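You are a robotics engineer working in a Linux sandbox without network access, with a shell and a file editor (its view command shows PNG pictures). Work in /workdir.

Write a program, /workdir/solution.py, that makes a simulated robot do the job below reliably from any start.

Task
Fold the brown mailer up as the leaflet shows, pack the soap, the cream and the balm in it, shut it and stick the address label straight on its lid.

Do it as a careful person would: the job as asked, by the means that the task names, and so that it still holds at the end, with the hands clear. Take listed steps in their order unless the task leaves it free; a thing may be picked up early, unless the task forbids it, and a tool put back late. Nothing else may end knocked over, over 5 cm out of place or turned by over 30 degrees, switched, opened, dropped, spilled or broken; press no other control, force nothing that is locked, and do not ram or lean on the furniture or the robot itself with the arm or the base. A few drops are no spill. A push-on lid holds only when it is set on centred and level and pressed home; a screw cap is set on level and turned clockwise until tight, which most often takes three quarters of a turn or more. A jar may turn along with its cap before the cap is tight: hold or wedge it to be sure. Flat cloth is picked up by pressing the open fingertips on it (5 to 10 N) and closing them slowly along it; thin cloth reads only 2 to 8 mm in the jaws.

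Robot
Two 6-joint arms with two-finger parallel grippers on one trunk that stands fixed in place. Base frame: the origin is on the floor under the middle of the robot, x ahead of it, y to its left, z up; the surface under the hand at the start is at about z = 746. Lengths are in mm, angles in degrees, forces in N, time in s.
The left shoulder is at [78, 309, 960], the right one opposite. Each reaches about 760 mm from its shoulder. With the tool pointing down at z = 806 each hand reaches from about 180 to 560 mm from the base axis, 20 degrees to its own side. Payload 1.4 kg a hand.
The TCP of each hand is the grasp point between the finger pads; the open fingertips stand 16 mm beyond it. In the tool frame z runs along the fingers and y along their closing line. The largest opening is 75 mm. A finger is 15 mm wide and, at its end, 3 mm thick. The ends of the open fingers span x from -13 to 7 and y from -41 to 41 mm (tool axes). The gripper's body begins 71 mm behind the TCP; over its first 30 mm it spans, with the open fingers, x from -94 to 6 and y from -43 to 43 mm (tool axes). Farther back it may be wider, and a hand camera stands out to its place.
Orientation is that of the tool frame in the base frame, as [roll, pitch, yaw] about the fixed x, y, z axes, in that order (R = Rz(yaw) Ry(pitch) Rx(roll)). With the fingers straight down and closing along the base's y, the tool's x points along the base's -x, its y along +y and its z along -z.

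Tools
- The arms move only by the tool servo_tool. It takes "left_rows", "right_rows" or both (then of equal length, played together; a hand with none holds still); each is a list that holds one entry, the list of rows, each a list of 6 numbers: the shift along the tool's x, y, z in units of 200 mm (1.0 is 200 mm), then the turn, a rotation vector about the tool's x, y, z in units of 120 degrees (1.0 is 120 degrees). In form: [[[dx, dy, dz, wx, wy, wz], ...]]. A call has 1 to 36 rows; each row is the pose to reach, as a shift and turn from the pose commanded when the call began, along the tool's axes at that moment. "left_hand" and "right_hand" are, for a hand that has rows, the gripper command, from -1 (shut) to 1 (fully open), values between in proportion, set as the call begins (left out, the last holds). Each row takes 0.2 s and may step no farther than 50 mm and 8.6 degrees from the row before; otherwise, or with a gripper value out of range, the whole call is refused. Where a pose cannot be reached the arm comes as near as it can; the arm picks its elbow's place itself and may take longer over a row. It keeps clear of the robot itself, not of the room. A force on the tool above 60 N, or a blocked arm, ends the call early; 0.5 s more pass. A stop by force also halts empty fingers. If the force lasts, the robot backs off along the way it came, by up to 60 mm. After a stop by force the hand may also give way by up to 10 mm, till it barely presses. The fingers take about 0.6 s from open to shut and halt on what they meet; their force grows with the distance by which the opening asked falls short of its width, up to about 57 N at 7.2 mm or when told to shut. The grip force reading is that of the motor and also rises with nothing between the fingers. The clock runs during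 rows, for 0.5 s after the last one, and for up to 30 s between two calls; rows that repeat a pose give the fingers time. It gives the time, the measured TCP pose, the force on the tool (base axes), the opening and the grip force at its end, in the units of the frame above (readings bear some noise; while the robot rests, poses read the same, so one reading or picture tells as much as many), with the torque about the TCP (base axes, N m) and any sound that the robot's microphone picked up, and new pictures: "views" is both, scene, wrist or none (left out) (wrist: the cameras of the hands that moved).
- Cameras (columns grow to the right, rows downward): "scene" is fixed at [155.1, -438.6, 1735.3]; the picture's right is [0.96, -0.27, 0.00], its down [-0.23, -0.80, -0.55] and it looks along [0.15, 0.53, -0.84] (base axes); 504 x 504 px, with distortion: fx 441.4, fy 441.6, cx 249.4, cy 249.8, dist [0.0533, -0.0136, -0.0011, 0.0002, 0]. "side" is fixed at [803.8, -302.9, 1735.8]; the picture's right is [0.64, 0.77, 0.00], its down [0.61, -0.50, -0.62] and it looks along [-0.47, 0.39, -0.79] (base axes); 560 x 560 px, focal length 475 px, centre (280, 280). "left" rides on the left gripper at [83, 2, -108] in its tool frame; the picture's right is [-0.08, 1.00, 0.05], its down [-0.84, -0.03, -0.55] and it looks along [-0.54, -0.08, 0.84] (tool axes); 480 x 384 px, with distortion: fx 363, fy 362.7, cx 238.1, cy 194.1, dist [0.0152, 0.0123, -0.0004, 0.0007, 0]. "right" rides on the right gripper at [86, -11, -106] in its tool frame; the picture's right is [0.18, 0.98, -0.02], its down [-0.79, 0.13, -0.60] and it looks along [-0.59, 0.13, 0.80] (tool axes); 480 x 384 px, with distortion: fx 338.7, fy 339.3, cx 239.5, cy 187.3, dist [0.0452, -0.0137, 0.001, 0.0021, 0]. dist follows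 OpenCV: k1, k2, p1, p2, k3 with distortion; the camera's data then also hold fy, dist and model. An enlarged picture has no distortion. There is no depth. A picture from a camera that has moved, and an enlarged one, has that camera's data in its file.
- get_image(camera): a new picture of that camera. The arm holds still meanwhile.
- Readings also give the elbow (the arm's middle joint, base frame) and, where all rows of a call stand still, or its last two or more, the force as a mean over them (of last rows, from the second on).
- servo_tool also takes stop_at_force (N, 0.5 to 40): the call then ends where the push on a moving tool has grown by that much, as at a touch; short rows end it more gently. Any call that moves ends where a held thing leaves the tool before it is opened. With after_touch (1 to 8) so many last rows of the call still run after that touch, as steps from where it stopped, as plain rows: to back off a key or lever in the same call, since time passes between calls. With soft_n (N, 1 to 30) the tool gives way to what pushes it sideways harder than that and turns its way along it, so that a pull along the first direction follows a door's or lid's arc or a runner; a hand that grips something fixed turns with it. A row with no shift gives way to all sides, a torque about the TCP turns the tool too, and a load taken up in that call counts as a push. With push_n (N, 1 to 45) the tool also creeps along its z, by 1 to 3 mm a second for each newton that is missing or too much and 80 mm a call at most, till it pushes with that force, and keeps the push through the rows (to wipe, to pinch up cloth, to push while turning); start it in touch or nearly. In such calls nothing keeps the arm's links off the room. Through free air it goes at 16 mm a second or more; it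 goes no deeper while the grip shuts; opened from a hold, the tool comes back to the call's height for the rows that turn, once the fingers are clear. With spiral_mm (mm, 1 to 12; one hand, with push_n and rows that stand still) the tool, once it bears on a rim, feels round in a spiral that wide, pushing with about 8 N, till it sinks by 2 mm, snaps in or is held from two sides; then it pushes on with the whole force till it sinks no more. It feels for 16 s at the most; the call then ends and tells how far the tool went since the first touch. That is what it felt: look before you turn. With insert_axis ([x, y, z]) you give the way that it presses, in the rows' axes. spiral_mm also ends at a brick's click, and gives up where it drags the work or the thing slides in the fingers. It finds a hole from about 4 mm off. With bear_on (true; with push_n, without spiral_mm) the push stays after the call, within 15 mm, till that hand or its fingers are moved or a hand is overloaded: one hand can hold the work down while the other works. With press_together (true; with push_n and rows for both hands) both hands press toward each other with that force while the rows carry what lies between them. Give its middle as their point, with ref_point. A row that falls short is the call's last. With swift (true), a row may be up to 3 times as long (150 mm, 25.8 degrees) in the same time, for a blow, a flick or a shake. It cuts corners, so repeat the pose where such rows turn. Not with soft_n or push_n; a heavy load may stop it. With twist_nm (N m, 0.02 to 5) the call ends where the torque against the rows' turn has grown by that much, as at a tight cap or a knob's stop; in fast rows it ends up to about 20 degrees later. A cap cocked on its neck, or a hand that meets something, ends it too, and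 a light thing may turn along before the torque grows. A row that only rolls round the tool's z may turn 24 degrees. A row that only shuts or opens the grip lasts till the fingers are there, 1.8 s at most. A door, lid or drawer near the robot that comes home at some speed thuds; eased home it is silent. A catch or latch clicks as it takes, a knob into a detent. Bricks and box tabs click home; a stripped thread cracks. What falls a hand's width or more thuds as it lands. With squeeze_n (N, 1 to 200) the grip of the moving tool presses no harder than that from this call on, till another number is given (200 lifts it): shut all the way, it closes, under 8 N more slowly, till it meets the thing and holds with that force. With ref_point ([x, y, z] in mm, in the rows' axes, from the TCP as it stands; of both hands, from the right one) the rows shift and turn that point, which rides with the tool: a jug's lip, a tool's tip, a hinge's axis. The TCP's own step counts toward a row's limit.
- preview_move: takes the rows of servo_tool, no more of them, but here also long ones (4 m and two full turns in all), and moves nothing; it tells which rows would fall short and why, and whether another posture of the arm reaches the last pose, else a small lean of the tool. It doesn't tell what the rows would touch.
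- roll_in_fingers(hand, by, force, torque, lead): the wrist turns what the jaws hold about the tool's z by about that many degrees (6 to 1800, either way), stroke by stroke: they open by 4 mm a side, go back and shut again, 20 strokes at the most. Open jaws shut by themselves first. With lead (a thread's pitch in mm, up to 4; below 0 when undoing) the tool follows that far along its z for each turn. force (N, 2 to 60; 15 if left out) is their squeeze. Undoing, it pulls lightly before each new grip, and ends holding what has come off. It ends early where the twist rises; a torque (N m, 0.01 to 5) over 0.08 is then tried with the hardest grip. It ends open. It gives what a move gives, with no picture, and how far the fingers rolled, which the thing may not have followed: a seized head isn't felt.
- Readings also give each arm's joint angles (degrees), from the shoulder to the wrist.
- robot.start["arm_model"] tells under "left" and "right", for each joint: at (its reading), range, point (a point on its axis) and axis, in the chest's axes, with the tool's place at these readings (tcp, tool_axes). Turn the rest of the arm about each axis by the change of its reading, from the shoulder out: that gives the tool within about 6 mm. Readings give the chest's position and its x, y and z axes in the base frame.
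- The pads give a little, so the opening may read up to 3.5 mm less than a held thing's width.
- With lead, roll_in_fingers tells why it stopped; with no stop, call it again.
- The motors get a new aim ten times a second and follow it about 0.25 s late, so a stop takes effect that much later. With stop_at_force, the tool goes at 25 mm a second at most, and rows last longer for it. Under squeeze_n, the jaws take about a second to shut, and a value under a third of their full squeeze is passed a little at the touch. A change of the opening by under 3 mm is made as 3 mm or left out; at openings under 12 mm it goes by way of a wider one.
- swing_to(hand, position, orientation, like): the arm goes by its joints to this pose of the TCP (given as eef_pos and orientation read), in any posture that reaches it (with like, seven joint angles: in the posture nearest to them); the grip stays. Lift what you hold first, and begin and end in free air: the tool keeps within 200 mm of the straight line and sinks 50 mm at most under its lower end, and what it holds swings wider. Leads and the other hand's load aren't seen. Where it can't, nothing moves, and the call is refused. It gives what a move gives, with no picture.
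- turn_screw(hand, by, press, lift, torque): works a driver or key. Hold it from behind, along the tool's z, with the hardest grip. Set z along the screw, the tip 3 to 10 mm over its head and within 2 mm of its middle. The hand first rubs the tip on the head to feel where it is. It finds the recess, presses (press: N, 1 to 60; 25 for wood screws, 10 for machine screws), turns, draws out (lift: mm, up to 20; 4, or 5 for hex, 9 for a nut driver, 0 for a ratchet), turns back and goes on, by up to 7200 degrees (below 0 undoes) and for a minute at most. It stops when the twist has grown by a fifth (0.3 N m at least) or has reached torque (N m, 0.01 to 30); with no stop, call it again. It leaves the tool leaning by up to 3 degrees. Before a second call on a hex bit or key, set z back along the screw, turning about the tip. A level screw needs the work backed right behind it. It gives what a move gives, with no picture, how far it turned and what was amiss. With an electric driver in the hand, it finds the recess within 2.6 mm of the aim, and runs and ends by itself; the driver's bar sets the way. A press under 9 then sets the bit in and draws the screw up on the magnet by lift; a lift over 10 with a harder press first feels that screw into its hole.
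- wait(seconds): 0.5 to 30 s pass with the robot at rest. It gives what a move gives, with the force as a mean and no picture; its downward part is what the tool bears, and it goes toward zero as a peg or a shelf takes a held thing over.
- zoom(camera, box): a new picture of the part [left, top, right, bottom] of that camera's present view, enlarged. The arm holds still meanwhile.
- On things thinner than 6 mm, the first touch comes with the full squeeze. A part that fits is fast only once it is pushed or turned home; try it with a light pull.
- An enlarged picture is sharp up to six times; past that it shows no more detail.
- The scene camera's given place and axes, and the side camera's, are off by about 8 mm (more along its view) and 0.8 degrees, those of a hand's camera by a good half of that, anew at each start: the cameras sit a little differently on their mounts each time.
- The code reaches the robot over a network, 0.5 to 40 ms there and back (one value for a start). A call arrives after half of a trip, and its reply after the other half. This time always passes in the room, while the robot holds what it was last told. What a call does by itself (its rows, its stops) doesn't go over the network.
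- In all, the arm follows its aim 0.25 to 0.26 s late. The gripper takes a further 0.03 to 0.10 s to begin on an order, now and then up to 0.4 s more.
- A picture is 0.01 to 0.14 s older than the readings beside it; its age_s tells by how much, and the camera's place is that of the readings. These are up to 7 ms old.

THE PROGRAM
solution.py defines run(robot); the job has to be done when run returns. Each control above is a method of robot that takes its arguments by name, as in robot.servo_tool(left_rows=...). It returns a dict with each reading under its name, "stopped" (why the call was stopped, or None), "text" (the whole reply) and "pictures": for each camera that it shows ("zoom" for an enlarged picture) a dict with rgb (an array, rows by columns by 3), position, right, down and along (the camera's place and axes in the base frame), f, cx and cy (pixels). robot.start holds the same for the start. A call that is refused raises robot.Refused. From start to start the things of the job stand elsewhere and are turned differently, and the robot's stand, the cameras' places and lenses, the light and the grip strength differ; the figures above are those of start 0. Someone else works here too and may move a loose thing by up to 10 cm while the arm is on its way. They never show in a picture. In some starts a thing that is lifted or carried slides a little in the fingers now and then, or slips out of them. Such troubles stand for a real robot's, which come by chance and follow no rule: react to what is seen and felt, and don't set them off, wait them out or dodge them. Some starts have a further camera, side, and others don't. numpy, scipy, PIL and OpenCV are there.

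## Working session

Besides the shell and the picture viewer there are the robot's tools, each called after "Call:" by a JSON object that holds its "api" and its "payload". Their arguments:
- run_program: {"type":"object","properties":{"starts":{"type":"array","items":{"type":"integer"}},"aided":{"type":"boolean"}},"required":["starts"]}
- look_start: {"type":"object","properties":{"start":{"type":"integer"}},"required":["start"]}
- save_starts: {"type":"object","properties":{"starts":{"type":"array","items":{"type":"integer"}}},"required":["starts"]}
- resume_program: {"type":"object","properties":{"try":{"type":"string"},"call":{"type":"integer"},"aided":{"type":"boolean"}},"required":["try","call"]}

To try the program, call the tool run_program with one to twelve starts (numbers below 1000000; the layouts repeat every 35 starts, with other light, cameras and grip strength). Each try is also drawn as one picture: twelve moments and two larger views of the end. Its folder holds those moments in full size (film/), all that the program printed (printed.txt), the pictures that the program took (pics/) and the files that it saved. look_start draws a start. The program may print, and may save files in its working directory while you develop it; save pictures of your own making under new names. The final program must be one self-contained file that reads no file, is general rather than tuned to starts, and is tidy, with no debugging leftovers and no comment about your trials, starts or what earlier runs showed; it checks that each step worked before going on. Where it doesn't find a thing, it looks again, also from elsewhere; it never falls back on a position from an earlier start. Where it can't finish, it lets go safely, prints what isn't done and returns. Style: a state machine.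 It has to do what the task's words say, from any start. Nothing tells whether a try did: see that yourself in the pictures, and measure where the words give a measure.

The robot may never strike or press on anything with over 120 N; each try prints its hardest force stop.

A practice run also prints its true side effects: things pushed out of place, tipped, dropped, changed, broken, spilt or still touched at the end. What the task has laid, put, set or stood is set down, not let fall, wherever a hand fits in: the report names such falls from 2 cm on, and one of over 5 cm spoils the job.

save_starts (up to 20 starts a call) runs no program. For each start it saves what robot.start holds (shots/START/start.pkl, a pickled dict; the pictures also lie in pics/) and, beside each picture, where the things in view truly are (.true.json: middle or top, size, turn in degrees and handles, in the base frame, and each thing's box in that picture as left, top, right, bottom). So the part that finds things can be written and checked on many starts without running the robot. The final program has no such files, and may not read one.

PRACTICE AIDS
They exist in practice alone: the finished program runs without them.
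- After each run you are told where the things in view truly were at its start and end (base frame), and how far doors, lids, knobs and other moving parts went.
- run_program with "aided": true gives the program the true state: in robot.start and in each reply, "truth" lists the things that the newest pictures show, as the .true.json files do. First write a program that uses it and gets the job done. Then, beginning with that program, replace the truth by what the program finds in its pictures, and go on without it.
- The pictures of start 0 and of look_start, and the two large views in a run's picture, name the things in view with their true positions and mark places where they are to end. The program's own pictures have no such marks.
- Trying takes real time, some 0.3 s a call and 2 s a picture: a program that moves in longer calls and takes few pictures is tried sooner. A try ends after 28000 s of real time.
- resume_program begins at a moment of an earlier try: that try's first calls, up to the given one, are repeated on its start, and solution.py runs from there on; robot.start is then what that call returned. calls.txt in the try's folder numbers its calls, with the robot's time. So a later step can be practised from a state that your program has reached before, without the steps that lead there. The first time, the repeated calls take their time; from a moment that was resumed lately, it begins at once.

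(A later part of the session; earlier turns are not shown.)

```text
truly, parts that move: brown mailer left inner wall turns from 90 (shut) to 0 (open) degrees: 0 at the start, 0 to 109.4 on the way, 98.1 at the end; brown mailer left wall top turns from 90 (shut) to 0 (open) degrees: 0 at the start, 0 to 98.8 on the way, 81.2 at the end; brown mailer left outer wall turns from 90 (shut) to 0 (open) degrees: -0 at the start, -0 to 90.6 on the way, 89.6 at the end; brown mailer left front ear turns from 90 (shut) to 0 (open) degrees: -0 at the start, -58.6 to 165.7 on the way, 89.5 at the end; brown mailer left back ear turns from 90 (shut) to 0 (open) degrees: 0 at the start, -50 to 160.7 on the way, 89.5 at the end; left drawer of the table slides from 0 (shut) to 310 (open) mm: 33.4 at the start, 33.4 to 33.4 on the way, 33.4 at the end; brown mailer right inner wall turns from 90 (shut) to 0 (open) degrees: 0 at the start, -0.3 to 110.5 on the way, 97.8 at the end; brown mailer right front ear turns from 90 (shut) to 0 (open) degrees: -0 at the start, -58.6 to 163.1 on the way, 89.5 at the end
The mailer is packed, shut and labelled.

start 273: the program ran to its end; ended at 1208 s after 614 calls; force stops 0; side effects: none; picture: runs/111_start273/film.png
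truly, at the start (base frame, mm): brown mailer middle [464.0, 63.0, 748.0], turned -107.0 degrees; soap middle [465.0, 480.0, 761.0], turned -60.0 degrees; brown mailer inside top [468.0, 62.0, 749.0], turned -107.0 degrees; cream middle [482.0, 564.0, 761.0], turned 116.0 degrees; balm middle [537.0, 580.0, 760.0], turned 93.0 degrees; address label middle [467.0, -269.0, 821.0], turned -47.0 degrees; teal t-shirt middle [431.0, -494.0, 783.0], its own corners (two of the hem, then the upper outer ends) [[434.0, -573.0, 748.0], [420.0, -500.0, 747.0], [522.0, -440.0, 747.0], [351.0, -551.0, 747.0]], the middle of its top edge [440.0, -409.0, 751.0], 19% lying open; label feeder middle [486.0, -252.0, 784.0], turned -47.0 degrees; brown mailer right inner wall middle [405.0, -127.0, 748.0], turned to 0.0 degrees (shut 90.0, open 0.0); brown mailer right wall top middle [415.0, -95.0, 748.0], turned to 0.0 degrees (shut 90.0, open 0.0); order board middle [500.0, 546.0, 749.0], turned 143.0 degrees; right drawer of the table middle [461.0, -195.0, 651.0], slid to 32.1 (shut 0.0, open 310.0); washcloth middle [638.0, -445.0, 768.0], its own corners [[629.0, -493.0, 749.0], [696.0, -402.0, 749.0], [602.0, -426.0, 785.0], [548.0, -519.0, 749.0]], 28% lying open; brown mailer right outer wall middle [425.0, -61.0, 748.0], turned to -0.0 degrees (shut 90.0, open 0.0); brown mailer right front ear middle [346.0, -26.0, 748.0], turned to -0.0 degrees (shut 90.0, open 0.0); brown mailer right back ear middle [511.0, -77.0, 748.0], turned to 0.0 degrees (shut 90.0, open 0.0)
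truly, at the end (base frame, mm): brown mailer middle [403.0, 62.0, 748.0], turned -50.0 degrees; soap middle [397.0, 61.0, 777.0], turned -49.0 degrees; brown mailer inside top [406.0, 65.0, 749.0], turned -50.0 degrees; cream middle [411.0, 73.0, 758.0], turned 130.0 degrees; balm middle [385.0, 49.0, 758.0], turned -49.0 degrees; address label middle [400.0, 67.0, 811.0], turned -50.0 degrees; teal t-shirt middle [431.0, -494.0, 783.0], its own corners (two of the hem, then the upper outer ends) [[434.0, -573.0, 748.0], [420.0, -500.0, 747.0], [522.0, -440.0, 747.0], [351.0, -551.0, 747.0]], the middle of its top edge [440.0, -409.0, 751.0], 19% lying open; brown mailer left wall top middle [341.0, 135.0, 811.0], turned to 80.6 degrees (shut 90.0, open 0.0); brown mailer left back ear middle [365.0, 155.0, 777.0], turned to 89.5 degrees (shut 90.0, open 0.0); order board middle [500.0, 546.0, 749.0], turned 143.0 degrees; brown mailer left outer wall middle [339.0, 138.0, 779.0], turned to 89.6 degrees (shut 90.0, open 0.0); brown mailer left inner wall middle [344.0, 132.0, 781.0], turned to 98.6 degrees (shut 90.0, open 0.0); label feeder middle [486.0, -252.0, 784.0], turned -47.0 degrees; brown mailer left lid wing middle [349.0, 129.0, 785.0], turned to 94.0 degrees (shut 90.0, open 0.0); brown mailer left front ear middle [317.0, 115.0, 778.0], turned to 89.6 degrees (shut 90.0, open 0.0); brown mailer lid middle [403.0, 63.0, 808.0], turned to 91.5 degrees (shut 90.0, open 0.0)
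truly, parts that move: brown mailer right inner wall turns from 90 (shut) to 0 (open) degrees: 0 at the start, -0.3 to 105.1 on the way, 98.4 at the end; brown mailer right wall top turns from 90 (shut) to 0 (open) degrees: 0 at the start, -0.5 to 98.9 on the way, 80.9 at the end; right drawer of the table slides from 0 (shut) to 310 (open) mm: 32.1 at the start, 32.1 to 32.1 on the way, 32.1 at the end; brown mailer right outer wall turns from 90 (shut) to 0 (open) degrees: -0 at the start, -0.1 to 90.6 on the way, 89.6 at the end; brown mailer right front ear turns from 90 (shut) to 0 (open) degrees: -0 at the start, -25.7 to 164.2 on the way, 89.5 at the end; brown mailer right back ear turns from 90 (shut) to 0 (open) degrees: 0 at the start, -27.9 to 168.6 on the way, 89.5 at the end; brown mailer left front ear turns from 90 (shut) to 0 (open) degrees: -0 at the start, -25.7 to 164.1 on the way, 89.6 at the end; left drawer of the table slides from 0 (shut) to 310 (open) mm: 0 at the start, 0 to 0 on the way, 0 at the end
front: a move of the left hand ended early
The mailer is packed, shut and labelled.
```

```bash
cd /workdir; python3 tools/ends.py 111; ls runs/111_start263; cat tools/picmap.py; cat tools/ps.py
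```

```text
calls.txt
film
film.png
pics
printed.txt
solution.py
"""picmap.py RUN a b: call numbers, times and picture files"""
import sys,glob,os
d='/workdir/runs/'+sys.argv[1]; pics=sorted((os.path.basename(p)[:-4] for p in glob.glob(d+'/pics/*.png')),key=lambda s:int(s.split('_')[0])); L=[l.split() for l in open(d+'/calls.txt')]
n=sum(l[3] in('get_image','zoom') for l in L); pics=pics[len(pics)-n:]; out=[]; t=0
for l in L:
    p=pics.pop(0) if l[3] in('get_image','zoom') else l[3][0]+'%.1f'%(float(l[1])-t); t=float(l[1])
    if int(sys.argv[2])<=int(l[0])<=int(sys.argv[3]): out.append(l[0]+':'+p)
print(' '.join(out))
"""ps.py RUN cols size n1 n2 ... -> view/a.png"""
import sys,glob,cv2,numpy as np
run,cols,size=sys.argv[1],int(sys.argv[2]),int(sys.argv[3]); ims=[]
for n in sys.argv[4:]:
    f=glob.glob(f'/workdir/runs/{run}/pics/{int(n):03d}_*.png')[0]; im=cv2.imread(f); k=size/max(im.shape[:2]); im=cv2.resize(im,None,fx=k,fy=k,interpolation=cv2.INTER_AREA)
    im=(255*(im/255.)**0.65).astype(np.uint8)
    c=np.zeros((size,size,3),np.uint8); c[:im.shape[0],:im.shape[1]]=im[:size,:size]; cv2.putText(c,str(n),(4,18),0,0.6,(0,255,255),2); ims.append(c)
while len(ims)%cols: ims.append(0*ims[0])
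cv2.imwrite('/workdir/view/a.png',np.vstack([np.hstack(ims[i:i+cols]) for i in range(0,len(ims),cols)]))
```

View /workdir/view/a.png

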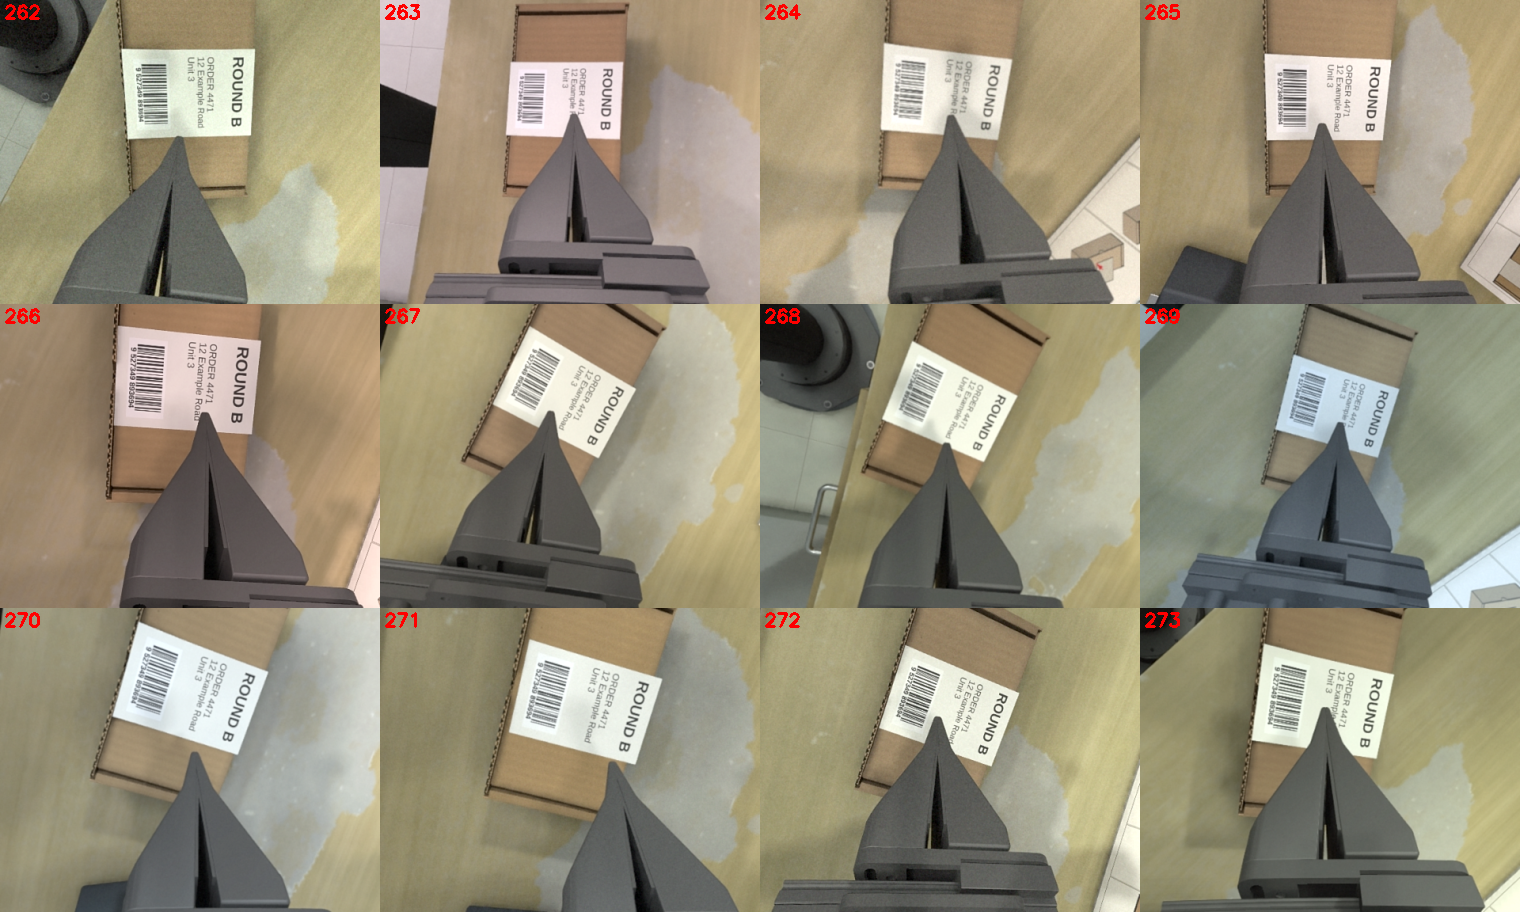

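View /workdir/view/b.png

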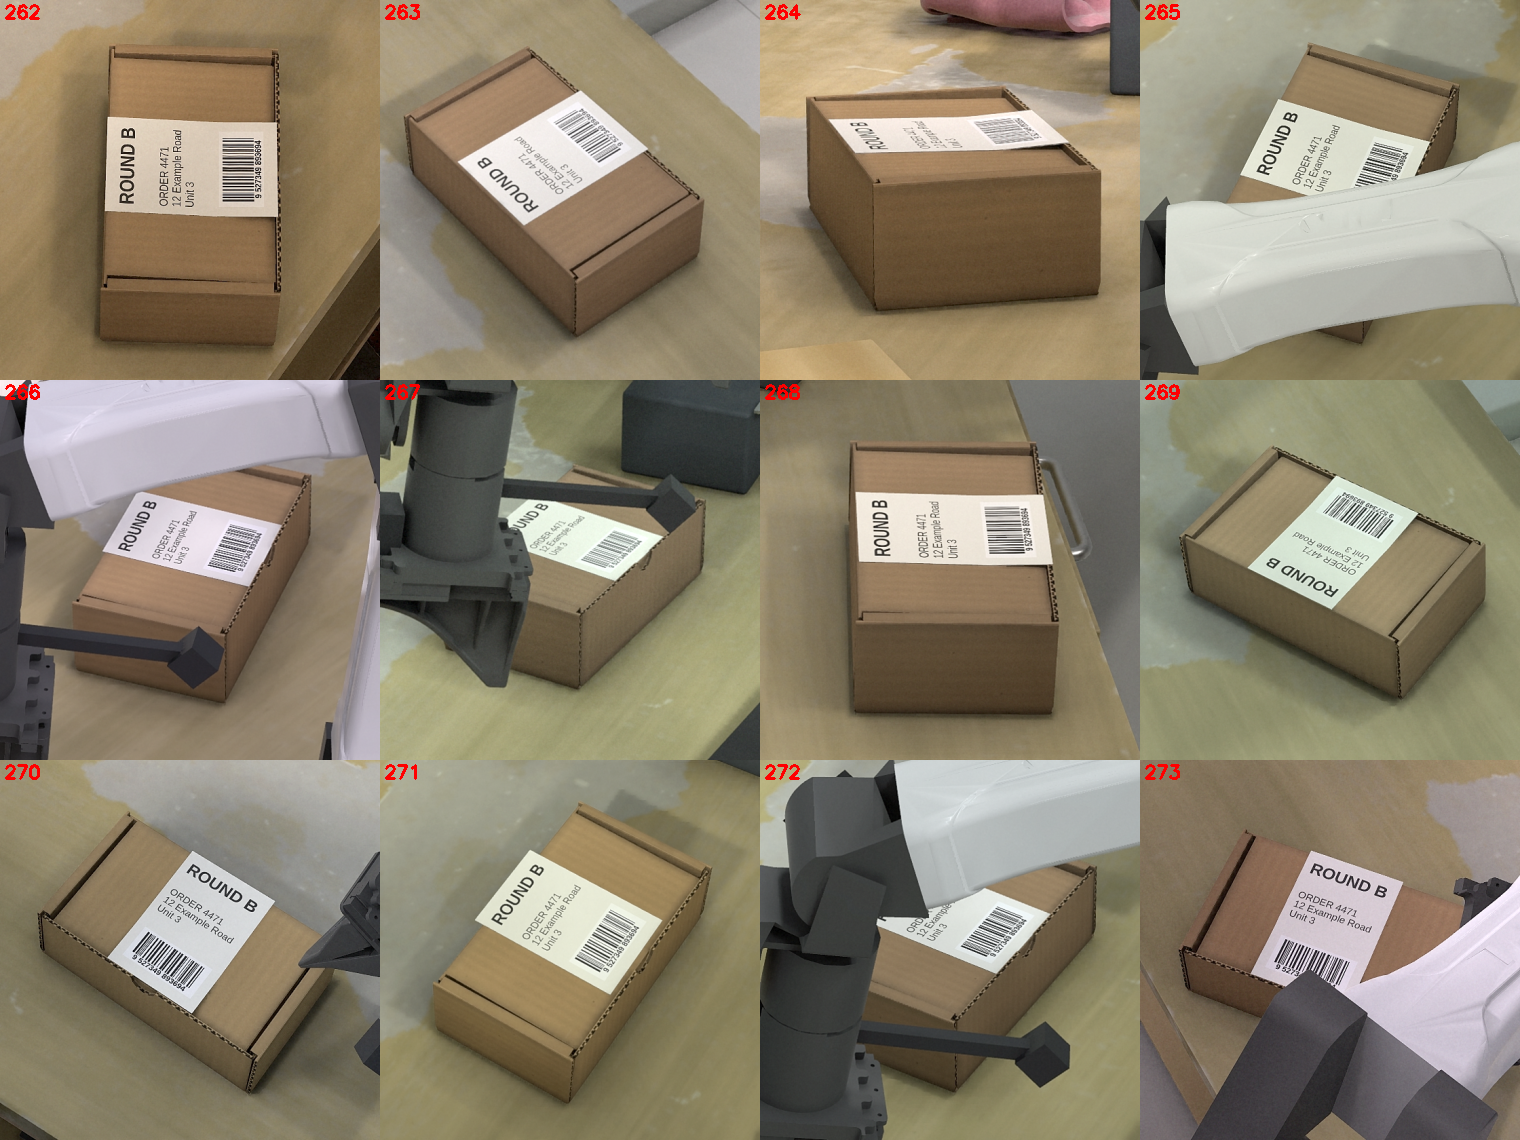

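```bash
cd /workdir && python3 tools/picmap.py 111_start263 335 425 | sed 's/_zoom/z/g; s/_left/L/g; s/_right/R/g'; grep -n "crack" runs/09[3-9]*/notes.txt | cut -c1-140 | head -20
```

```text
335:382L 336:s1.5 337:s1.4 338:s6.5 339:s2.1 340:s1.4 341:s7.0 342:s3.4 343:s1.1 344:s1.8 345:s4.4 346:394L 347:395z 348:396z 349:s2.2 350:398L 351:s4.4 352:401L 353:s5.7 354:403L 355:s1.5 356:s3.5 357:s1.3 358:s8.2 359:s1.7 360:s2.6 361:s1.1 362:s1.6 363:s4.4 364:413L 365:414z 366:415z 367:s3.0 368:418L 369:s3.0 370:s4.1 371:s1.4 372:s1.1 373:s2.1 374:s3.0 375:425L 376:426z 377:427z 378:s5.2 379:s1.3 380:s4.9 381:w3.5 382:s2.6 383:s1.1 384:s1.1 385:s3.8 386:437L 387:438z 388:439z 389:s10.0 390:s1.1 391:s0.9 392:s1.0 393:s1.3 394:w4.5 395:s1.7 396:s5.2 397:448L 398:449z 399:450z 400:s10.8 401:s1.1 402:s0.9 403:s0.9 404:s1.5 405:w4.5 406:s1.7 407:s4.0 408:460L 409:461z 410:462z 411:s8.1 412:s1.3 413:s1.2 414:s0.7 415:s1.1 416:s1.0 417:s2.3 418:s1.1 419:s2.2 420:s2.7 421:473R 422:474z 423:475z 424:s6.0 425:s1.3
runs/093_start210/notes.txt:204:[355 664s] !! {'heard': 'crack'}
runs/094_start117/notes.txt:43:[124 194s] !! {'heard': 'crack'}
runs/094_start117/notes.txt:44:[140 221s] balm then shut 20.2/11>20.1/4 21.9/0>19.9/5 20.9/0>19.2/6crack 21.2/0>19.2/6 21.2/0>18.5/3 20.6/0>
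runs/094_start117/notes.txt:49:[195 320s] !! {'heard': 'crack'}
runs/094_start117/notes.txt:50:[208 343s] cream then shut 29.9/0>28.1/6 30.1/0>27.4/7 27.9/3>27.9/3 28.7/0>20.7/0crack 29.8/0>21.1/3 27.4/0>
runs/094_start140/notes.txt:42:[92 141s] !! {'stopped': 'stopped in row 7 (left hand): the held thing left the tool; the commanded pose is n
runs/094_start140/notes.txt:43:[118 187s] balm limit w 22.0 22.1/4 21.9/6 22.1/3 21.4/4 21.2/6 20.0/0crack 19.1/0 21.2/0 21.2/0 19.1/0 21.2/
runs/094_start140/notes.txt:48:[153 249s] !! {'stopped': 'stopped in row 6 (left hand): the held thing left the tool; the commanded pose is 
runs/094_start140/notes.txt:49:[187 310s] cream limit w 28.3 28.1/4 26.2/0crack 27.1/0 25.3/0 26.5/0 26.5/0 27.4/0 27.6/0 26.5/0 25.5/0 24.8
runs/094_start206/notes.txt:45:[122 189s] !! {'heard': 'crack'}
runs/094_start206/notes.txt:46:[141 221s] balm then shut 21.1/4>21.1/4 21.4/1>19.4/4crack 19.8/1>19.2/5 22.2/0>19.1/5 22.1/0>19.1/5 21.1/0>1
runs/094_start206/notes.txt:52:[160 254s] !! {'stopped': 'stopped in row 4 (left hand): the held thing left the tool; the commanded pose is 
runs/094_start206/notes.txt:53:[186 301s] cream limit w 31.7 31.1/4 30.4/10 30.4/9 30.4/9 31.0/4 30.1/0crack 30.1/0 31.2/0 31.2/0 30.2/0 30.
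runs/094_start210/notes.txt:45:[148 232s] !! {'heard': 'crack'}
runs/094_start210/notes.txt:46:[149 233s] balm then shut 19.8/5>19.8/6 20.7/0>19.1/8 19.2/5>19.2/5 19.2/5>19.2/5 19.2/6>19.2/5 19.2/6>19.2/5
runs/094_start210/notes.txt:50:[160 252s] !! {'stopped': 'stopped in row 4 (left hand): the held thing left the tool; the commanded pose is 
runs/094_start210/notes.txt:51:[194 313s] cream limit w 28.4 27.6/6 26.4/0crack 27.6/0 25.5/0 27.6/0 27.8/0 27.9/0 27.0/0 25.1/0 25.1/0 27.4
runs/095_start117/notes.txt:52:[128 182s] !! {'heard': 'crack'}
runs/095_start117/notes.txt:53:[158 238s] cream good 18.2:1.1*** 15.3:1.1*** 11.3:-0.5 20.9:1.2 17.4:-0.6 14.1:0.1*** 12.3:-0.5*** 20.8:1.1c
runs/095_start206/notes.txt:44:[86 123s] !! {'heard': 'crack'}
```

```bash
cd /workdir; cmp solution.py final_111.py && echo "solution.py = final_111"; python3 tools/picmap.py 111_start263 305 337 | sed 's/_zoom/z/g; s/_left/L/g; s/_right/R/g'; ls runs/111_start263/pics | grep -E '^3[6-9].*png' | tr '\n' ' '; python3 tools/ps.py 111_start263 3 480 382 394 413
```

```text
solution.py = final_111
305:s3.1 306:s1.2 307:s3.1 308:354L 309:355z 310:356z 311:s6.6 312:358L 313:s1.6 314:360L 315:s4.6 316:362L 317:s1.6 318:s1.3 319:s6.5 320:s2.2 321:s1.3 322:s7.0 323:s3.0 324:s1.1 325:s1.8 326:s4.5 327:374L 328:375z 329:376z 330:s2.4 331:378L 332:s6.9 333:380L 334:s2.8 335:382L 336:s1.5 337:s1.4
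360_left.png 362_left.png 374_left.png 375_zoom.png 376_zoom.png 378_left.png 380_left.png 382_left.png 394_left.png 395_zoom.png 396_zoom.png 398_left.png 
```

View /workdir/view/a.png

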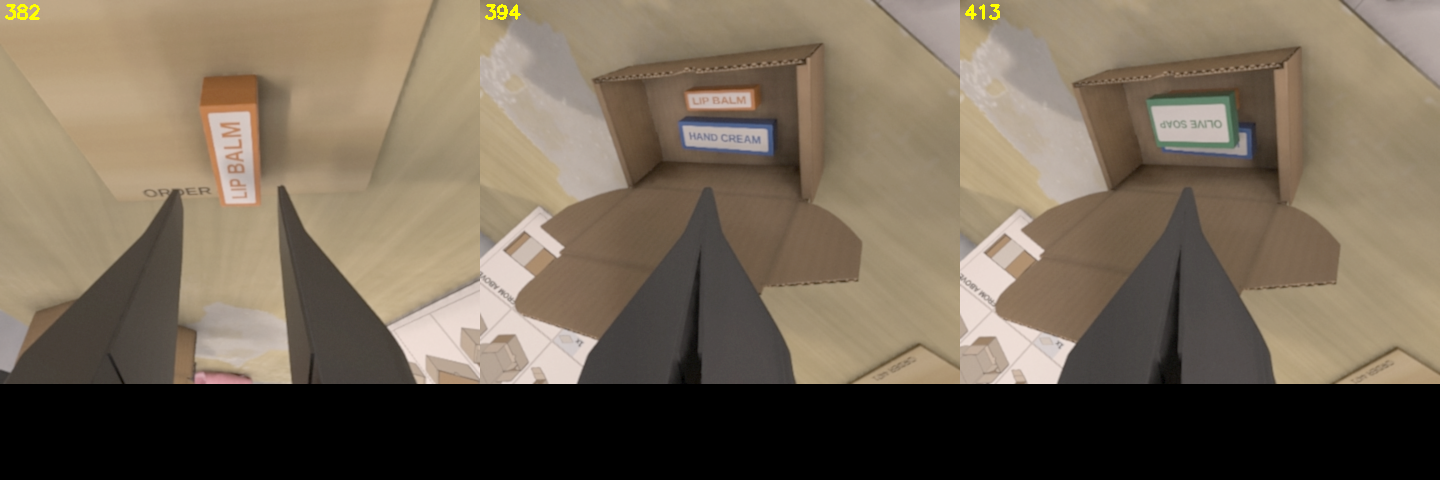

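```bash
cd /workdir && cat > tools/grips.py <<'EOF'
"""call durations around each ease_shut (the long stalled call) in unaided runs"""
import sys,glob
for d in sorted(sum((glob.glob('/workdir/runs/%s_*'%p) for p in sys.argv[1:]),[])):
    L=[l.split() for l in open(d+'/calls.txt')]; T=[float(l[1]) for l in L]; D=[0]+[b-a for a,b in zip(T,T[1:])]; out=[]
    for i in range(280,len(L)-7):
        if L[i-3][3]=='get_image' and all(l[3]=='servo_tool' for l in L[i-2:i+3]) and 5.5<D[i]<7.5 and 1.2<D[i-1]<1.6:
            out.append(' '.join('%.1f'%x for x in D[i:i+7]))
    print(d[-3:],' | '.join(out))
EOF
python3 tools/grips.py 101 111; grep -n "heard" src/[c-n]*.py | cut -c1-150
```

```text
250 6.5 2.2 1.3 9.3 2.4 2.9 1.2 | 6.6 2.6 1.6 8.1 1.0 2.9 1.2
251 6.5 2.2 1.4 6.8 3.1 1.2 1.7 | 6.5 2.2 1.3 7.2 3.0 1.1 1.7
252 6.5 2.2 1.3 8.1 1.0 2.9 1.2 | 6.6 2.1 1.4 6.6 2.9 1.1 1.8
253 6.6 2.1 1.4 6.4 3.0 1.2 1.7 | 6.6 3.2 1.3 1.8 5.0 1.1 1.4 | 6.6 2.1 1.4 6.0 3.0 1.2 1.7
254 6.5 2.2 1.3 6.6 2.9 1.2 1.7 | 6.6 2.1 1.4 5.9 3.0 1.1 1.8
255 
256 6.6 2.1 1.3 8.1 0.9 3.0 1.1 | 6.5 2.2 1.3 8.2 1.5 2.9 1.1
257 6.5 2.1 1.4 6.2 3.0 1.1 1.8 | 6.5 2.7 1.3 6.6 3.0 1.1 1.7
258 6.6 2.1 1.4 6.6 3.2 1.1 1.8 | 6.5 2.2 1.3 7.7 3.0 1.1 1.8
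259 6.6 2.1 1.3 6.8 3.0 1.1 1.7 | 6.6 2.1 1.3 6.6 2.9 1.2 1.7
260 6.5 2.2 1.3 6.9 2.9 1.2 1.7 | 6.5 2.4 1.4 7.5 2.9 1.1 1.8
261 
262 6.5 2.2 1.4 6.9 2.9 1.2 1.7 | 6.6 2.2 1.3 6.1 2.9 1.2 1.7
263 6.5 2.2 1.3 7.0 3.0 1.1 1.8 | 6.5 2.1 1.4 7.0 3.4 1.1 1.8
264 6.6 2.1 1.3 6.9 2.9 1.2 1.7 | 6.5 2.2 1.3 6.6 3.0 1.1 1.7
265 6.5 2.2 1.4 7.0 2.9 1.1 1.7 | 6.5 2.2 1.3 7.4 3.0 1.1 1.7
266 6.5 2.2 1.3 6.5 2.9 1.2 1.7 | 6.6 2.1 1.3 7.3 3.0 1.1 1.8
267 6.5 2.1 1.4 8.1 2.1 2.9 1.1 | 6.5 2.2 1.3 6.8 3.4 1.2 1.7
268 6.6 2.1 1.3 7.2 3.0 1.1 1.8 | 6.5 2.1 1.4 7.6 3.0 1.1 1.7
269 6.6 2.4 1.4 6.6 2.9 1.2 1.7 | 5.8 2.1 1.4 6.4 2.9 1.2 1.7
270 
271 6.5 2.1 1.3 7.3 2.9 1.1 1.7 | 6.5 2.1 1.3 7.3 3.1 1.1 1.7
272 6.5 2.2 1.3 6.4 2.9 1.1 1.8 | 6.5 2.2 1.3 6.6 3.0 1.1 1.7
273 6.5 2.1 1.4 7.4 3.0 1.1 1.8 | 6.6 2.1 1.4 8.1 1.3 3.0 1.1
src/c_rig.py:243:        self.heard = ""
src/c_rig.py:250:        self.heard += " ".join(str(v) for k, v in reply.items() if "sound" in k or "heard" in k)
src/i_sides.py:168:            if arm.opening < 9.8 + 0.3 * attempt and self.rig.heard.count("click") < 2:
src/i_sides.py:176:            if self.rig.heard.count("click") > 1:
src/i_sides.py:179:        if "click" not in self.rig.heard:
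src/i_sides.py:183:        self.rig.heard = ""
src/k_lid.py:232:            st(self, "pressed", hand); note(self.rig.heard, tr("lid", "tuck flap"))  # TRACE
src/n_job.py:246:        self.rig.heard = ""
src/n_job.py:248:        if "crack" in self.rig.heard:
```

```bash
cd /workdir && cat > solution.py <<'EOF'
def run(robot):
    def show(tag, r):
        print(tag, r["clock"], r["left_grip_width"], r["left_grip_force"], r["left_contact_force"], r["left_eef_pos"],
              r.get("heard"), r["stopped"])
    show("start", robot.start)
    print([t for t in robot.start.get("truth") or [] if t["name"] == "balm"])
    for _ in range(4):
        show("wait", robot.wait(seconds=0.5))
EOF
```

```text
(no output)
```

Call:
{"api": "resume_program", "payload": {"try": "111_start263", "call": 342, "aided": true}}

```text
start 263: the program ran to its end; ended at 660 s after 4 calls; force stops 0; side effects: order balm broken; order balm is still touched; picture: runs/112_start263/film.png
truly, at the start (base frame, mm): brown mailer middle [459.0, 63.0, 750.0], turned -119.0 degrees; soap middle [468.0, 531.0, 763.0], turned 107.0 degrees; brown mailer inside top [462.0, 61.0, 751.0], turned -119.0 degrees; cream middle [485.0, 451.0, 764.0], turned -150.0 degrees; balm middle [529.0, 373.0, 764.0], turned 99.0 degrees; address label middle [392.0, -375.0, 823.0], turned -119.0 degrees; brown mailer right front ear middle [324.0, 1.0, 750.0], turned to -0.0 degrees (shut 90.0, open 0.0); brown mailer right wall top middle [378.0, -81.0, 750.0], turned to 0.0 degrees (shut 90.0, open 0.0); brown mailer right inner wall middle [361.0, -111.0, 750.0], turned to 0.0 degrees (shut 90.0, open 0.0); brown mailer right outer wall middle [395.0, -51.0, 750.0], turned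 to -0.0 degrees (shut 90.0, open 0.0); brown mailer front wall middle [382.0, 106.0, 750.0], turned to 0.0 degrees (shut 90.0, open 0.0); brown mailer right back ear middle [475.0, -84.0, 750.0], turned to 0.0 degrees (shut 90.0, open 0.0); brown mailer back wall middle [535.0, 19.0, 750.0], turned to -0.0 degrees (shut 90.0, open 0.0); brown mailer left front ear middle [442.0, 210.0, 750.0], turned to -0.0 degrees (shut 90.0, open 0.0); brown mailer right lid wing middle [557.0, -119.0, 750.0], turned to 0.0 degrees (shut 90.0, open 0.0); brown mailer left outer wall middle [522.0, 176.0, 750.0], turned to -0.0 degrees (shut 90.0, open 0.0)
truly, at the end (base frame, mm): brown mailer middle [389.0, -35.0, 750.0], turned -48.0 degrees; soap middle [468.0, 531.0, 763.0], turned 107.0 degrees; brown mailer inside top [392.0, -32.0, 751.0], turned -48.0 degrees; cream middle [394.0, -23.0, 760.0], turned 131.0 degrees; balm middle [369.0, -45.0, 761.0], turned 130.0 degrees; address label middle [392.0, -375.0, 823.0], turned -119.0 degrees; brown mailer front wall middle [347.0, -72.0, 781.0], turned to 90.0 degrees (shut 90.0, open 0.0); brown mailer back wall middle [432.0, 4.0, 781.0], turned to 89.5 degrees (shut 90.0, open 0.0); brown mailer left inner wall middle [328.0, 33.0, 783.0], turned to 98.5 degrees (shut 90.0, open 0.0); brown mailer left front ear middle [302.0, 15.0, 780.0], turned to 89.6 degrees (shut 90.0, open 0.0); brown mailer left outer wall middle [324.0, 39.0, 781.0], turned to 89.6 degrees (shut 90.0, open 0.0); brown mailer left wall top middle [326.0, 36.0, 813.0], turned to 80.8 degrees (shut 90.0, open 0.0); brown mailer left back ear middle [349.0, 57.0, 780.0], turned to 89.5 degrees (shut 90.0, open 0.0); brown mailer right inner wall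 middle [451.0, -102.0, 783.0], turned to 97.5 degrees (shut 90.0, open 0.0); brown mailer right front ear middle [430.0, -126.0, 780.0], turned to 89.5 degrees (shut 90.0, open 0.0); brown mailer right outer wall middle [455.0, -108.0, 781.0], turned to 89.6 degrees (shut 90.0, open 0.0)
truly, parts that move: brown mailer right front ear turns from 90 (shut) to 0 (open) degrees: -0 at the start, -23 to 158.7 on the way, 89.5 at the end; brown mailer right wall top turns from 90 (shut) to 0 (open) degrees: 0 at the start, -0.3 to 98.6 on the way, 81.8 at the end; brown mailer right inner wall turns from 90 (shut) to 0 (open) degrees: 0 at the start, -0.1 to 105.4 on the way, 97.5 at the end; brown mailer right outer wall turns from 90 (shut) to 0 (open) degrees: -0 at the start, -0.3 to 90.5 on the way, 89.6 at the end; brown mailer front wall turns from 90 (shut) to 0 (open) degrees: 0 at the start, 0 to 146.5 on the way, 90 at the end; brown mailer right back ear turns from 90 (shut) to 0 (open) degrees: 0 at the start, -29.4 to 160.5 on the way, 89.5 at the end; brown mailer back wall turns from 90 (shut) to 0 (open) degrees: -0 at the start, -0.3 to 149 on the way, 89.5 at the end; brown mailer left front ear turns from 90 (shut) to 0 (open) degrees: -0 at the start, -9 to 164.1 on the way, 89.6 at the end
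start 655.8 18.2 3.0 [-3.0, 3.8, 2.5] [364.6, -37.9, 769.0] crack None
[{'name': 'balm', 'centre': [369.0, -45.0, 761.0], 'size': [72.0, 23.0, 19.0], 'yaw': 130.0, 'tilt': 1, 'foot_top_z': [751.0, 771.0]}]
wait 656.8 18.2 3.4 [-0.6, 0.9, 1.6] [365.7, -37.0, 769.0] None None
wait 657.8 18.2 3.4 [-1.2, 1.4, 1.5] [365.7, -37.0, 769.0] None None
wait 658.8 18.2 3.5 [-1.2, 1.5, 2.1] [365.7, -37.0, 769.0] None None
wait 659.8 18.2 2.8 [-1.1, 1.2, 2.4] [365.7, -37.0, 769.0] None None
```

```bash
cd /workdir && cp final_111.py solution.py
```

```text
(no output)
```

```bash
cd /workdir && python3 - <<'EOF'
import glob,re
for d in sorted(glob.glob('runs/099*')+glob.glob('runs/102*')+glob.glob('runs/098*')):
    try: N=open(d+'/notes.txt').read()
    except: continue
    out=[]
    for m in re.finditer(r'gripped (cream|balm) .*? w ([\d.]+).*?\] above l .*? w ([\d.]+).*?\] down l .*?F \[([^\]]*)\] w ([\d.]+)[^\n]*\n[^\n]*\[([\d.]+), [\d.]+\]\n.*?\] out l[^\n]*\n[^\n]*\[([\d.]+), [\d.]+\]\n',N,re.S):
        out.append('%s %s>%s>%s Fz%s fall%.0f'%(m[1][0],m[2][:4],m[3][:4],m[5][:4],m[4].split()[-1],float(m[6])-float(m[7])))
    if out: print(d[5:8],d[-3:],' | '.join(out))
EOF
cat > solution.py <<'EOF'
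def run(robot):
    out = []
    def move(dz, rows=2, **o):
        r = robot.servo_tool(left_rows=[[[0, 0, dz / 200 * (i + 1) / rows, 0, 0, 0] for i in range(rows)]], **o)
        out.append("%.1f/%.1f%s(%.1f)" % (r["left_grip_width"], r["left_grip_force"], r.get("heard") or "", r["clock"] - t[0]) + ("!" if r["stopped"] else ""))
        t[0] = r["clock"]
        return r["left_grip_width"]
    t = [robot.start["clock"]]
    for d in (1.2, 0.6, 1.2, 1.8, 0.0, 1.2, 2.4, 1.2, 1.8):
        w = move(-22, left_hand=-1.0, squeeze_n=4)
        move(3, left_hand=(w - d) / 37.5 - 1)
        move(19)
        move(-22)
        move(22)
        print(d, *out)
        out.clear()
EOF
```

```text
098 220 c 28.3>28.3>28.3 Fz3.5 fall0 | b 21.8>21.8>21.8 Fz3.5 fall0
098 221 c 27.2>27.2>27.2 Fz2.4 fall0 | b 20.8>20.8>20.8 Fz0.4 fall0
098 222 c 30.7>30.7>30.9 Fz2.5 fall0 | b 22.9>22.9>22.9 Fz1.1 fall0
098 223 c 30.4>30.4>30.4 Fz1.8 fall0 | b 19.9>19.9>19.9 Fz3.2 fall0
098 224 c 29.6>29.6>28.9 Fz1.6 fall0 | b 20.4>20.4>20.7 Fz1.9 fall0
098 225 c 23.8>23.8>23.8 Fz3.4 fall0 | b 21.3>21.3>21.3 Fz3.2 fall0
098 226 c 29.2>29.2>29.2 Fz4.1 fall0 | b 20.5>20.5>20.5 Fz-0.1 fall0
098 227 c 30.4>30.4>30.4 Fz5.2 fall-1 | b 22.1>22.1>22.1 Fz3.5 fall0
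098 228 c 30.8>30.8>31.0 Fz4.2 fall0 | b 22.6>22.6>22.6 Fz3.2 fall0
098 229 c 29.4>29.4>29.3 Fz3.1 fall0 | b 18.6>18.6>18.6 Fz2.1 fall0
098 231 c 26.6>26.6>25.9 Fz2.3 fall-1 | b 20.7>20.7>20.7 Fz2.6 fall0
099 206 c 31.0>31.0>31.1 Fz4.5 fall0 | b 23.0>23.0>23.0 Fz3.2 fall0
099 210 c 27.7>27.8>27.8 Fz5.3 fall0 | b 21.8>21.8>21.8 Fz4.5 fall0
099 221 c 30.5>30.5>30.5 Fz2.7 fall0 | b 22.0>22.0>22.0 Fz3.2 fall0
099 225 c 28.0>28.0>28.0 Fz3.2 fall0 | b 23.1>23.1>23.1 Fz1.6 fall0
099 230 c 30.9>30.9>30.9 Fz5.7 fall0 | b 21.6>21.6>21.1 Fz4.9 fall0
099 232 c 29.2>29.2>29.2 Fz4.5 fall0 | b 22.7>22.7>22.7 Fz1.6 fall0
099 233 c 31.6>31.6>31.6 Fz2. fall0 | b 20.4>20.4>20.2 Fz2.5 fall0
099 234 c 28.8>28.8>29.0 Fz4.3 fall0 | b 20.7>20.7>20.7 Fz2.3 fall0
099 235 c 30.1>30.1>30.2 Fz5.4 fall0 | b 22.0>21.8>22.0 Fz5.1 fall0
099 236 c 27.3>27.3>27.3 Fz4.3 fall0 | b 21.8>21.8>21.8 Fz6.7 fall0
102 253 c 28.1>28.1>28.1 Fz4.3 fall0 | b 20.1>20.1>20.1 Fz4.8 fall0
102 255 c 27.4>27.4>27.4 Fz4.1 fall0 | b 21.2>21.2>21.2 Fz3.1 fall0
```

Call:
{"api": "resume_program", "payload": {"try": "111_start263", "call": 342}}

```text
start 263: the program ran to its end; ended at 698 s after 45 calls; force stops 0; side effects: order balm broken; order is still touched; order balm is still touched; picture: runs/113_start263/film.png
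truly, at the start (base frame, mm): brown mailer middle [459.0, 63.0, 750.0], turned -119.0 degrees; soap middle [468.0, 531.0, 763.0], turned 107.0 degrees; brown mailer inside top [462.0, 61.0, 751.0], turned -119.0 degrees; cream middle [485.0, 451.0, 764.0], turned -150.0 degrees; balm middle [529.0, 373.0, 764.0], turned 99.0 degrees; address label middle [392.0, -375.0, 823.0], turned -119.0 degrees; brown mailer right front ear middle [324.0, 1.0, 750.0], turned to -0.0 degrees (shut 90.0, open 0.0); brown mailer right wall top middle [378.0, -81.0, 750.0], turned to 0.0 degrees (shut 90.0, open 0.0); brown mailer right inner wall middle [361.0, -111.0, 750.0], turned to 0.0 degrees (shut 90.0, open 0.0); brown mailer right outer wall middle [395.0, -51.0, 750.0], turned to -0.0 degrees (shut 90.0, open 0.0); brown mailer front wall middle [382.0, 106.0, 750.0], turned to 0.0 degrees (shut 90.0, open 0.0); brown mailer right back ear middle [475.0, -84.0, 750.0], turned to 0.0 degrees (shut 90.0, open 0.0); brown mailer back wall middle [535.0, 19.0, 750.0], turned to -0.0 degrees (shut 90.0, open 0.0); brown mailer left front ear middle [442.0, 210.0, 750.0], turned to -0.0 degrees (shut 90.0, open 0.0); brown mailer right lid wing middle [557.0, -119.0, 750.0], turned to 0.0 degrees (shut 90.0, open 0.0); brown mailer left outer wall middle [522.0, 176.0, 750.0], turned to -0.0 degrees (shut 90.0, open 0.0)
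truly, at the end (base frame, mm): brown mailer middle [415.0, -57.0, 750.0], turned -47.0 degrees; soap middle [468.0, 531.0, 763.0], turned 107.0 degrees; brown mailer inside top [418.0, -54.0, 751.0], turned -47.0 degrees; cream middle [419.0, -47.0, 760.0], turned 133.0 degrees; balm middle [366.0, -37.0, 761.0], turned 131.0 degrees; address label middle [392.0, -375.0, 823.0], turned -119.0 degrees; brown mailer left outer wall middle [347.0, 15.0, 781.0], turned to 89.6 degrees (shut 90.0, open 0.0); brown mailer front wall middle [373.0, -96.0, 781.0], turned to 90.0 degrees (shut 90.0, open 0.0); brown mailer left wall top middle [349.0, 12.0, 813.0], turned to 80.8 degrees (shut 90.0, open 0.0); brown mailer back wall middle [456.0, -18.0, 781.0], turned to 89.6 degrees (shut 90.0, open 0.0); brown mailer lid middle [456.0, -18.0, 868.0], turned to 0.3 degrees (shut 90.0, open 0.0); brown mailer left lid wing middle [380.0, 62.0, 868.0], turned to 1.3 degrees (shut 90.0, open 0.0); brown mailer right inner wall middle [477.0, -124.0, 783.0], turned to 97.5 degrees (shut 90.0, open 0.0); brown mailer right outer wall middle [482.0, -129.0, 781.0], turned to 89.6 degrees (shut 90.0, open 0.0); brown mailer right wall top middle [480.0, -126.0, 813.0], turned to 81.8 degrees (shut 90.0, open 0.0); brown mailer right back ear middle [503.0, -105.0, 780.0], turned to 89.5 degrees (shut 90.0, open 0.0)
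truly, parts that move: brown mailer right front ear turns from 90 (shut) to 0 (open) degrees: -0 at the start, -0 to -0 on the way, -0 at the end; brown mailer right wall top turns from 90 (shut) to 0 (open) degrees: 0 at the start, 0 to 81.8 on the way, 81.8 at the end; brown mailer right inner wall turns from 90 (shut) to 0 (open) degrees: 0 at the start, 0 to 97.5 on the way, 97.5 at the end; brown mailer right outer wall turns from 90 (shut) to 0 (open) degrees: -0 at the start, -0 to 89.6 on the way, 89.6 at the end; brown mailer front wall turns from 90 (shut) to 0 (open) degrees: 0 at the start, 0 to 90 on the way, 90 at the end; brown mailer right back ear turns from 90 (shut) to 0 (open) degrees: 0 at the start, 0 to 89.5 on the way, 89.5 at the end; brown mailer back wall turns from 90 (shut) to 0 (open) degrees: -0 at the start, -0 to 89.6 on the way, 89.6 at the end; brown mailer left front ear turns from 90 (shut) to 0 (open) degrees: -0 at the start, -0 to -0 on the way, -0 at the end
1.2 18.2/3.5(0.9) 18.2/2.8(0.9) 18.2/3.5(1.0) 18.2/3.5(0.9) 18.2/2.9(0.9)
0.6 18.2/2.8(0.9) 18.2/3.0(0.9) 18.2/3.1(0.9) 18.2/3.7(1.0) 18.2/2.9(0.9)
1.2 18.2/3.4(0.9) 18.2/3.2(0.9) 18.2/3.1(0.9) 18.2/3.2(0.9) 18.2/3.6(1.0)
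1.8 18.2/3.1(0.9) 18.2/3.0(0.9) 18.2/3.0(0.9) 18.2/3.4(0.9) 18.2/3.6(0.9)
0.0 18.2/3.3(1.0) 17.9/0.0(1.4) 17.9/0.0(0.9) 17.9/0.1(0.9) 17.9/0.1(0.9)
1.2 13.8/5.8(1.5) 13.8/6.1(0.9) 13.8/6.0(0.9) 13.8/6.0(0.9) 13.8/6.4(0.9)
2.4 13.8/5.7(0.9) 13.8/5.7(1.0) 13.8/6.0(0.9) 13.8/6.1(0.9) 13.8/5.9(0.9)
1.2 13.8/5.9(0.9) 13.8/6.7(1.0) 13.8/5.9(0.9) 13.8/6.3(0.9) 13.8/6.1(0.9)
1.8 13.8/6.2(0.9) 13.8/6.4(0.9) 13.8/5.9(0.9) 13.8/6.2(1.0) 13.8/6.2(0.9)
```

```bash
cd /workdir && cp final_111.py solution.py
```

```text
(no output)
```

```bash
cd /workdir && cat > solution.py <<'EOF'
def run(robot):
    def move(tag, dz, rows=2, **o):
        r = robot.servo_tool(left_rows=[[[0, 0, dz / 200 * (i + 1) / rows, 0, 0, 0] for i in range(rows)]], **o)
        print(tag, r["left_grip_width"], r["left_grip_force"], r.get("heard"), r["clock"], r["stopped"])
        return r["left_grip_width"]
    w = move("up", -12)
    move("floor", 2, left_hand=(w - 1.5) / 37.5 - 1)
    move("cap lifted", -2, 6, squeeze_n=200)
    move("later", 2, 6)
    move("shut", -2, 6, left_hand=-1.0)
EOF
```

```text
(no output)
```

Call:
{"api": "resume_program", "payload": {"try": "111_start263", "call": 342}}

```text
start 263: the program ran to its end; ended at 663 s after 5 calls; force stops 0; side effects: order balm broken; order balm is still touched; picture: runs/114_start263/film.png
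truly, at the start (base frame, mm): brown mailer middle [459.0, 63.0, 750.0], turned -119.0 degrees; soap middle [468.0, 531.0, 763.0], turned 107.0 degrees; brown mailer inside top [462.0, 61.0, 751.0], turned -119.0 degrees; cream middle [485.0, 451.0, 764.0], turned -150.0 degrees; balm middle [529.0, 373.0, 764.0], turned 99.0 degrees; address label middle [392.0, -375.0, 823.0], turned -119.0 degrees; brown mailer right front ear middle [324.0, 1.0, 750.0], turned to -0.0 degrees (shut 90.0, open 0.0); brown mailer right wall top middle [378.0, -81.0, 750.0], turned to 0.0 degrees (shut 90.0, open 0.0); brown mailer right inner wall middle [361.0, -111.0, 750.0], turned to 0.0 degrees (shut 90.0, open 0.0); brown mailer right outer wall middle [395.0, -51.0, 750.0], turned to -0.0 degrees (shut 90.0, open 0.0); brown mailer front wall middle [382.0, 106.0, 750.0], turned to 0.0 degrees (shut 90.0, open 0.0); brown mailer right back ear middle [475.0, -84.0, 750.0], turned to 0.0 degrees (shut 90.0, open 0.0); brown mailer back wall middle [535.0, 19.0, 750.0], turned to -0.0 degrees (shut 90.0, open 0.0); brown mailer left front ear middle [442.0, 210.0, 750.0], turned to -0.0 degrees (shut 90.0, open 0.0); brown mailer right lid wing middle [557.0, -119.0, 750.0], turned to 0.0 degrees (shut 90.0, open 0.0); brown mailer left outer wall middle [522.0, 176.0, 750.0], turned to -0.0 degrees (shut 90.0, open 0.0)
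truly, at the end (base frame, mm): brown mailer middle [389.0, -34.0, 750.0], turned -48.0 degrees; soap middle [468.0, 531.0, 763.0], turned 107.0 degrees; brown mailer inside top [392.0, -32.0, 751.0], turned -48.0 degrees; cream middle [394.0, -23.0, 760.0], turned 131.0 degrees; balm middle [363.0, -37.0, 761.0], turned 131.0 degrees; address label middle [392.0, -375.0, 823.0], turned -119.0 degrees; brown mailer front wall middle [347.0, -72.0, 781.0], turned to 90.0 degrees (shut 90.0, open 0.0); brown mailer left outer wall middle [323.0, 39.0, 781.0], turned to 89.6 degrees (shut 90.0, open 0.0); brown mailer back wall middle [432.0, 4.0, 781.0], turned to 89.5 degrees (shut 90.0, open 0.0); brown mailer left wall top middle [326.0, 36.0, 813.0], turned to 80.8 degrees (shut 90.0, open 0.0); brown mailer right inner wall middle [451.0, -102.0, 783.0], turned to 97.5 degrees (shut 90.0, open 0.0); brown mailer right outer wall middle [455.0, -108.0, 781.0], turned to 89.6 degrees (shut 90.0, open 0.0); brown mailer right wall top middle [453.0, -105.0, 813.0], turned to 81.8 degrees (shut 90.0, open 0.0); brown mailer lid middle [432.0, 4.0, 868.0], turned to 0.3 degrees (shut 90.0, open 0.0); brown mailer right back ear middle [477.0, -84.0, 780.0], turned to 89.5 degrees (shut 90.0, open 0.0); brown mailer left lid wing middle [358.0, 85.0, 868.0], turned to 1.3 degrees (shut 90.0, open 0.0)
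truly, parts that move: brown mailer right front ear turns from 90 (shut) to 0 (open) degrees: -0 at the start, -0 to -0 on the way, -0 at the end; brown mailer right wall top turns from 90 (shut) to 0 (open) degrees: 0 at the start, 0 to 81.8 on the way, 81.8 at the end; brown mailer right inner wall turns from 90 (shut) to 0 (open) degrees: 0 at the start, 0 to 97.5 on the way, 97.5 at the end; brown mailer right outer wall turns from 90 (shut) to 0 (open) degrees: -0 at the start, -0 to 89.6 on the way, 89.6 at the end; brown mailer front wall turns from 90 (shut) to 0 (open) degrees: 0 at the start, 0 to 90 on the way, 90 at the end; brown mailer right back ear turns from 90 (shut) to 0 (open) degrees: 0 at the start, 0 to 89.5 on the way, 89.5 at the end; brown mailer back wall turns from 90 (shut) to 0 (open) degrees: -0 at the start, -0 to 89.5 on the way, 89.5 at the end; brown mailer left front ear turns from 90 (shut) to 0 (open) degrees: -0 at the start, -0 to -0 on the way, -0 at the end
up 18.2 3.6 None 656.8 None
floor 18.2 2.8 None 657.7 None
cap lifted 17.9 13.5 None 659.5 None
later 17.9 14.3 None 661.2 None
shut 11.5 52.3 None 662.9 None
```

```bash
cd /workdir && cp final_111.py solution.py
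```

```text
(no output)
```

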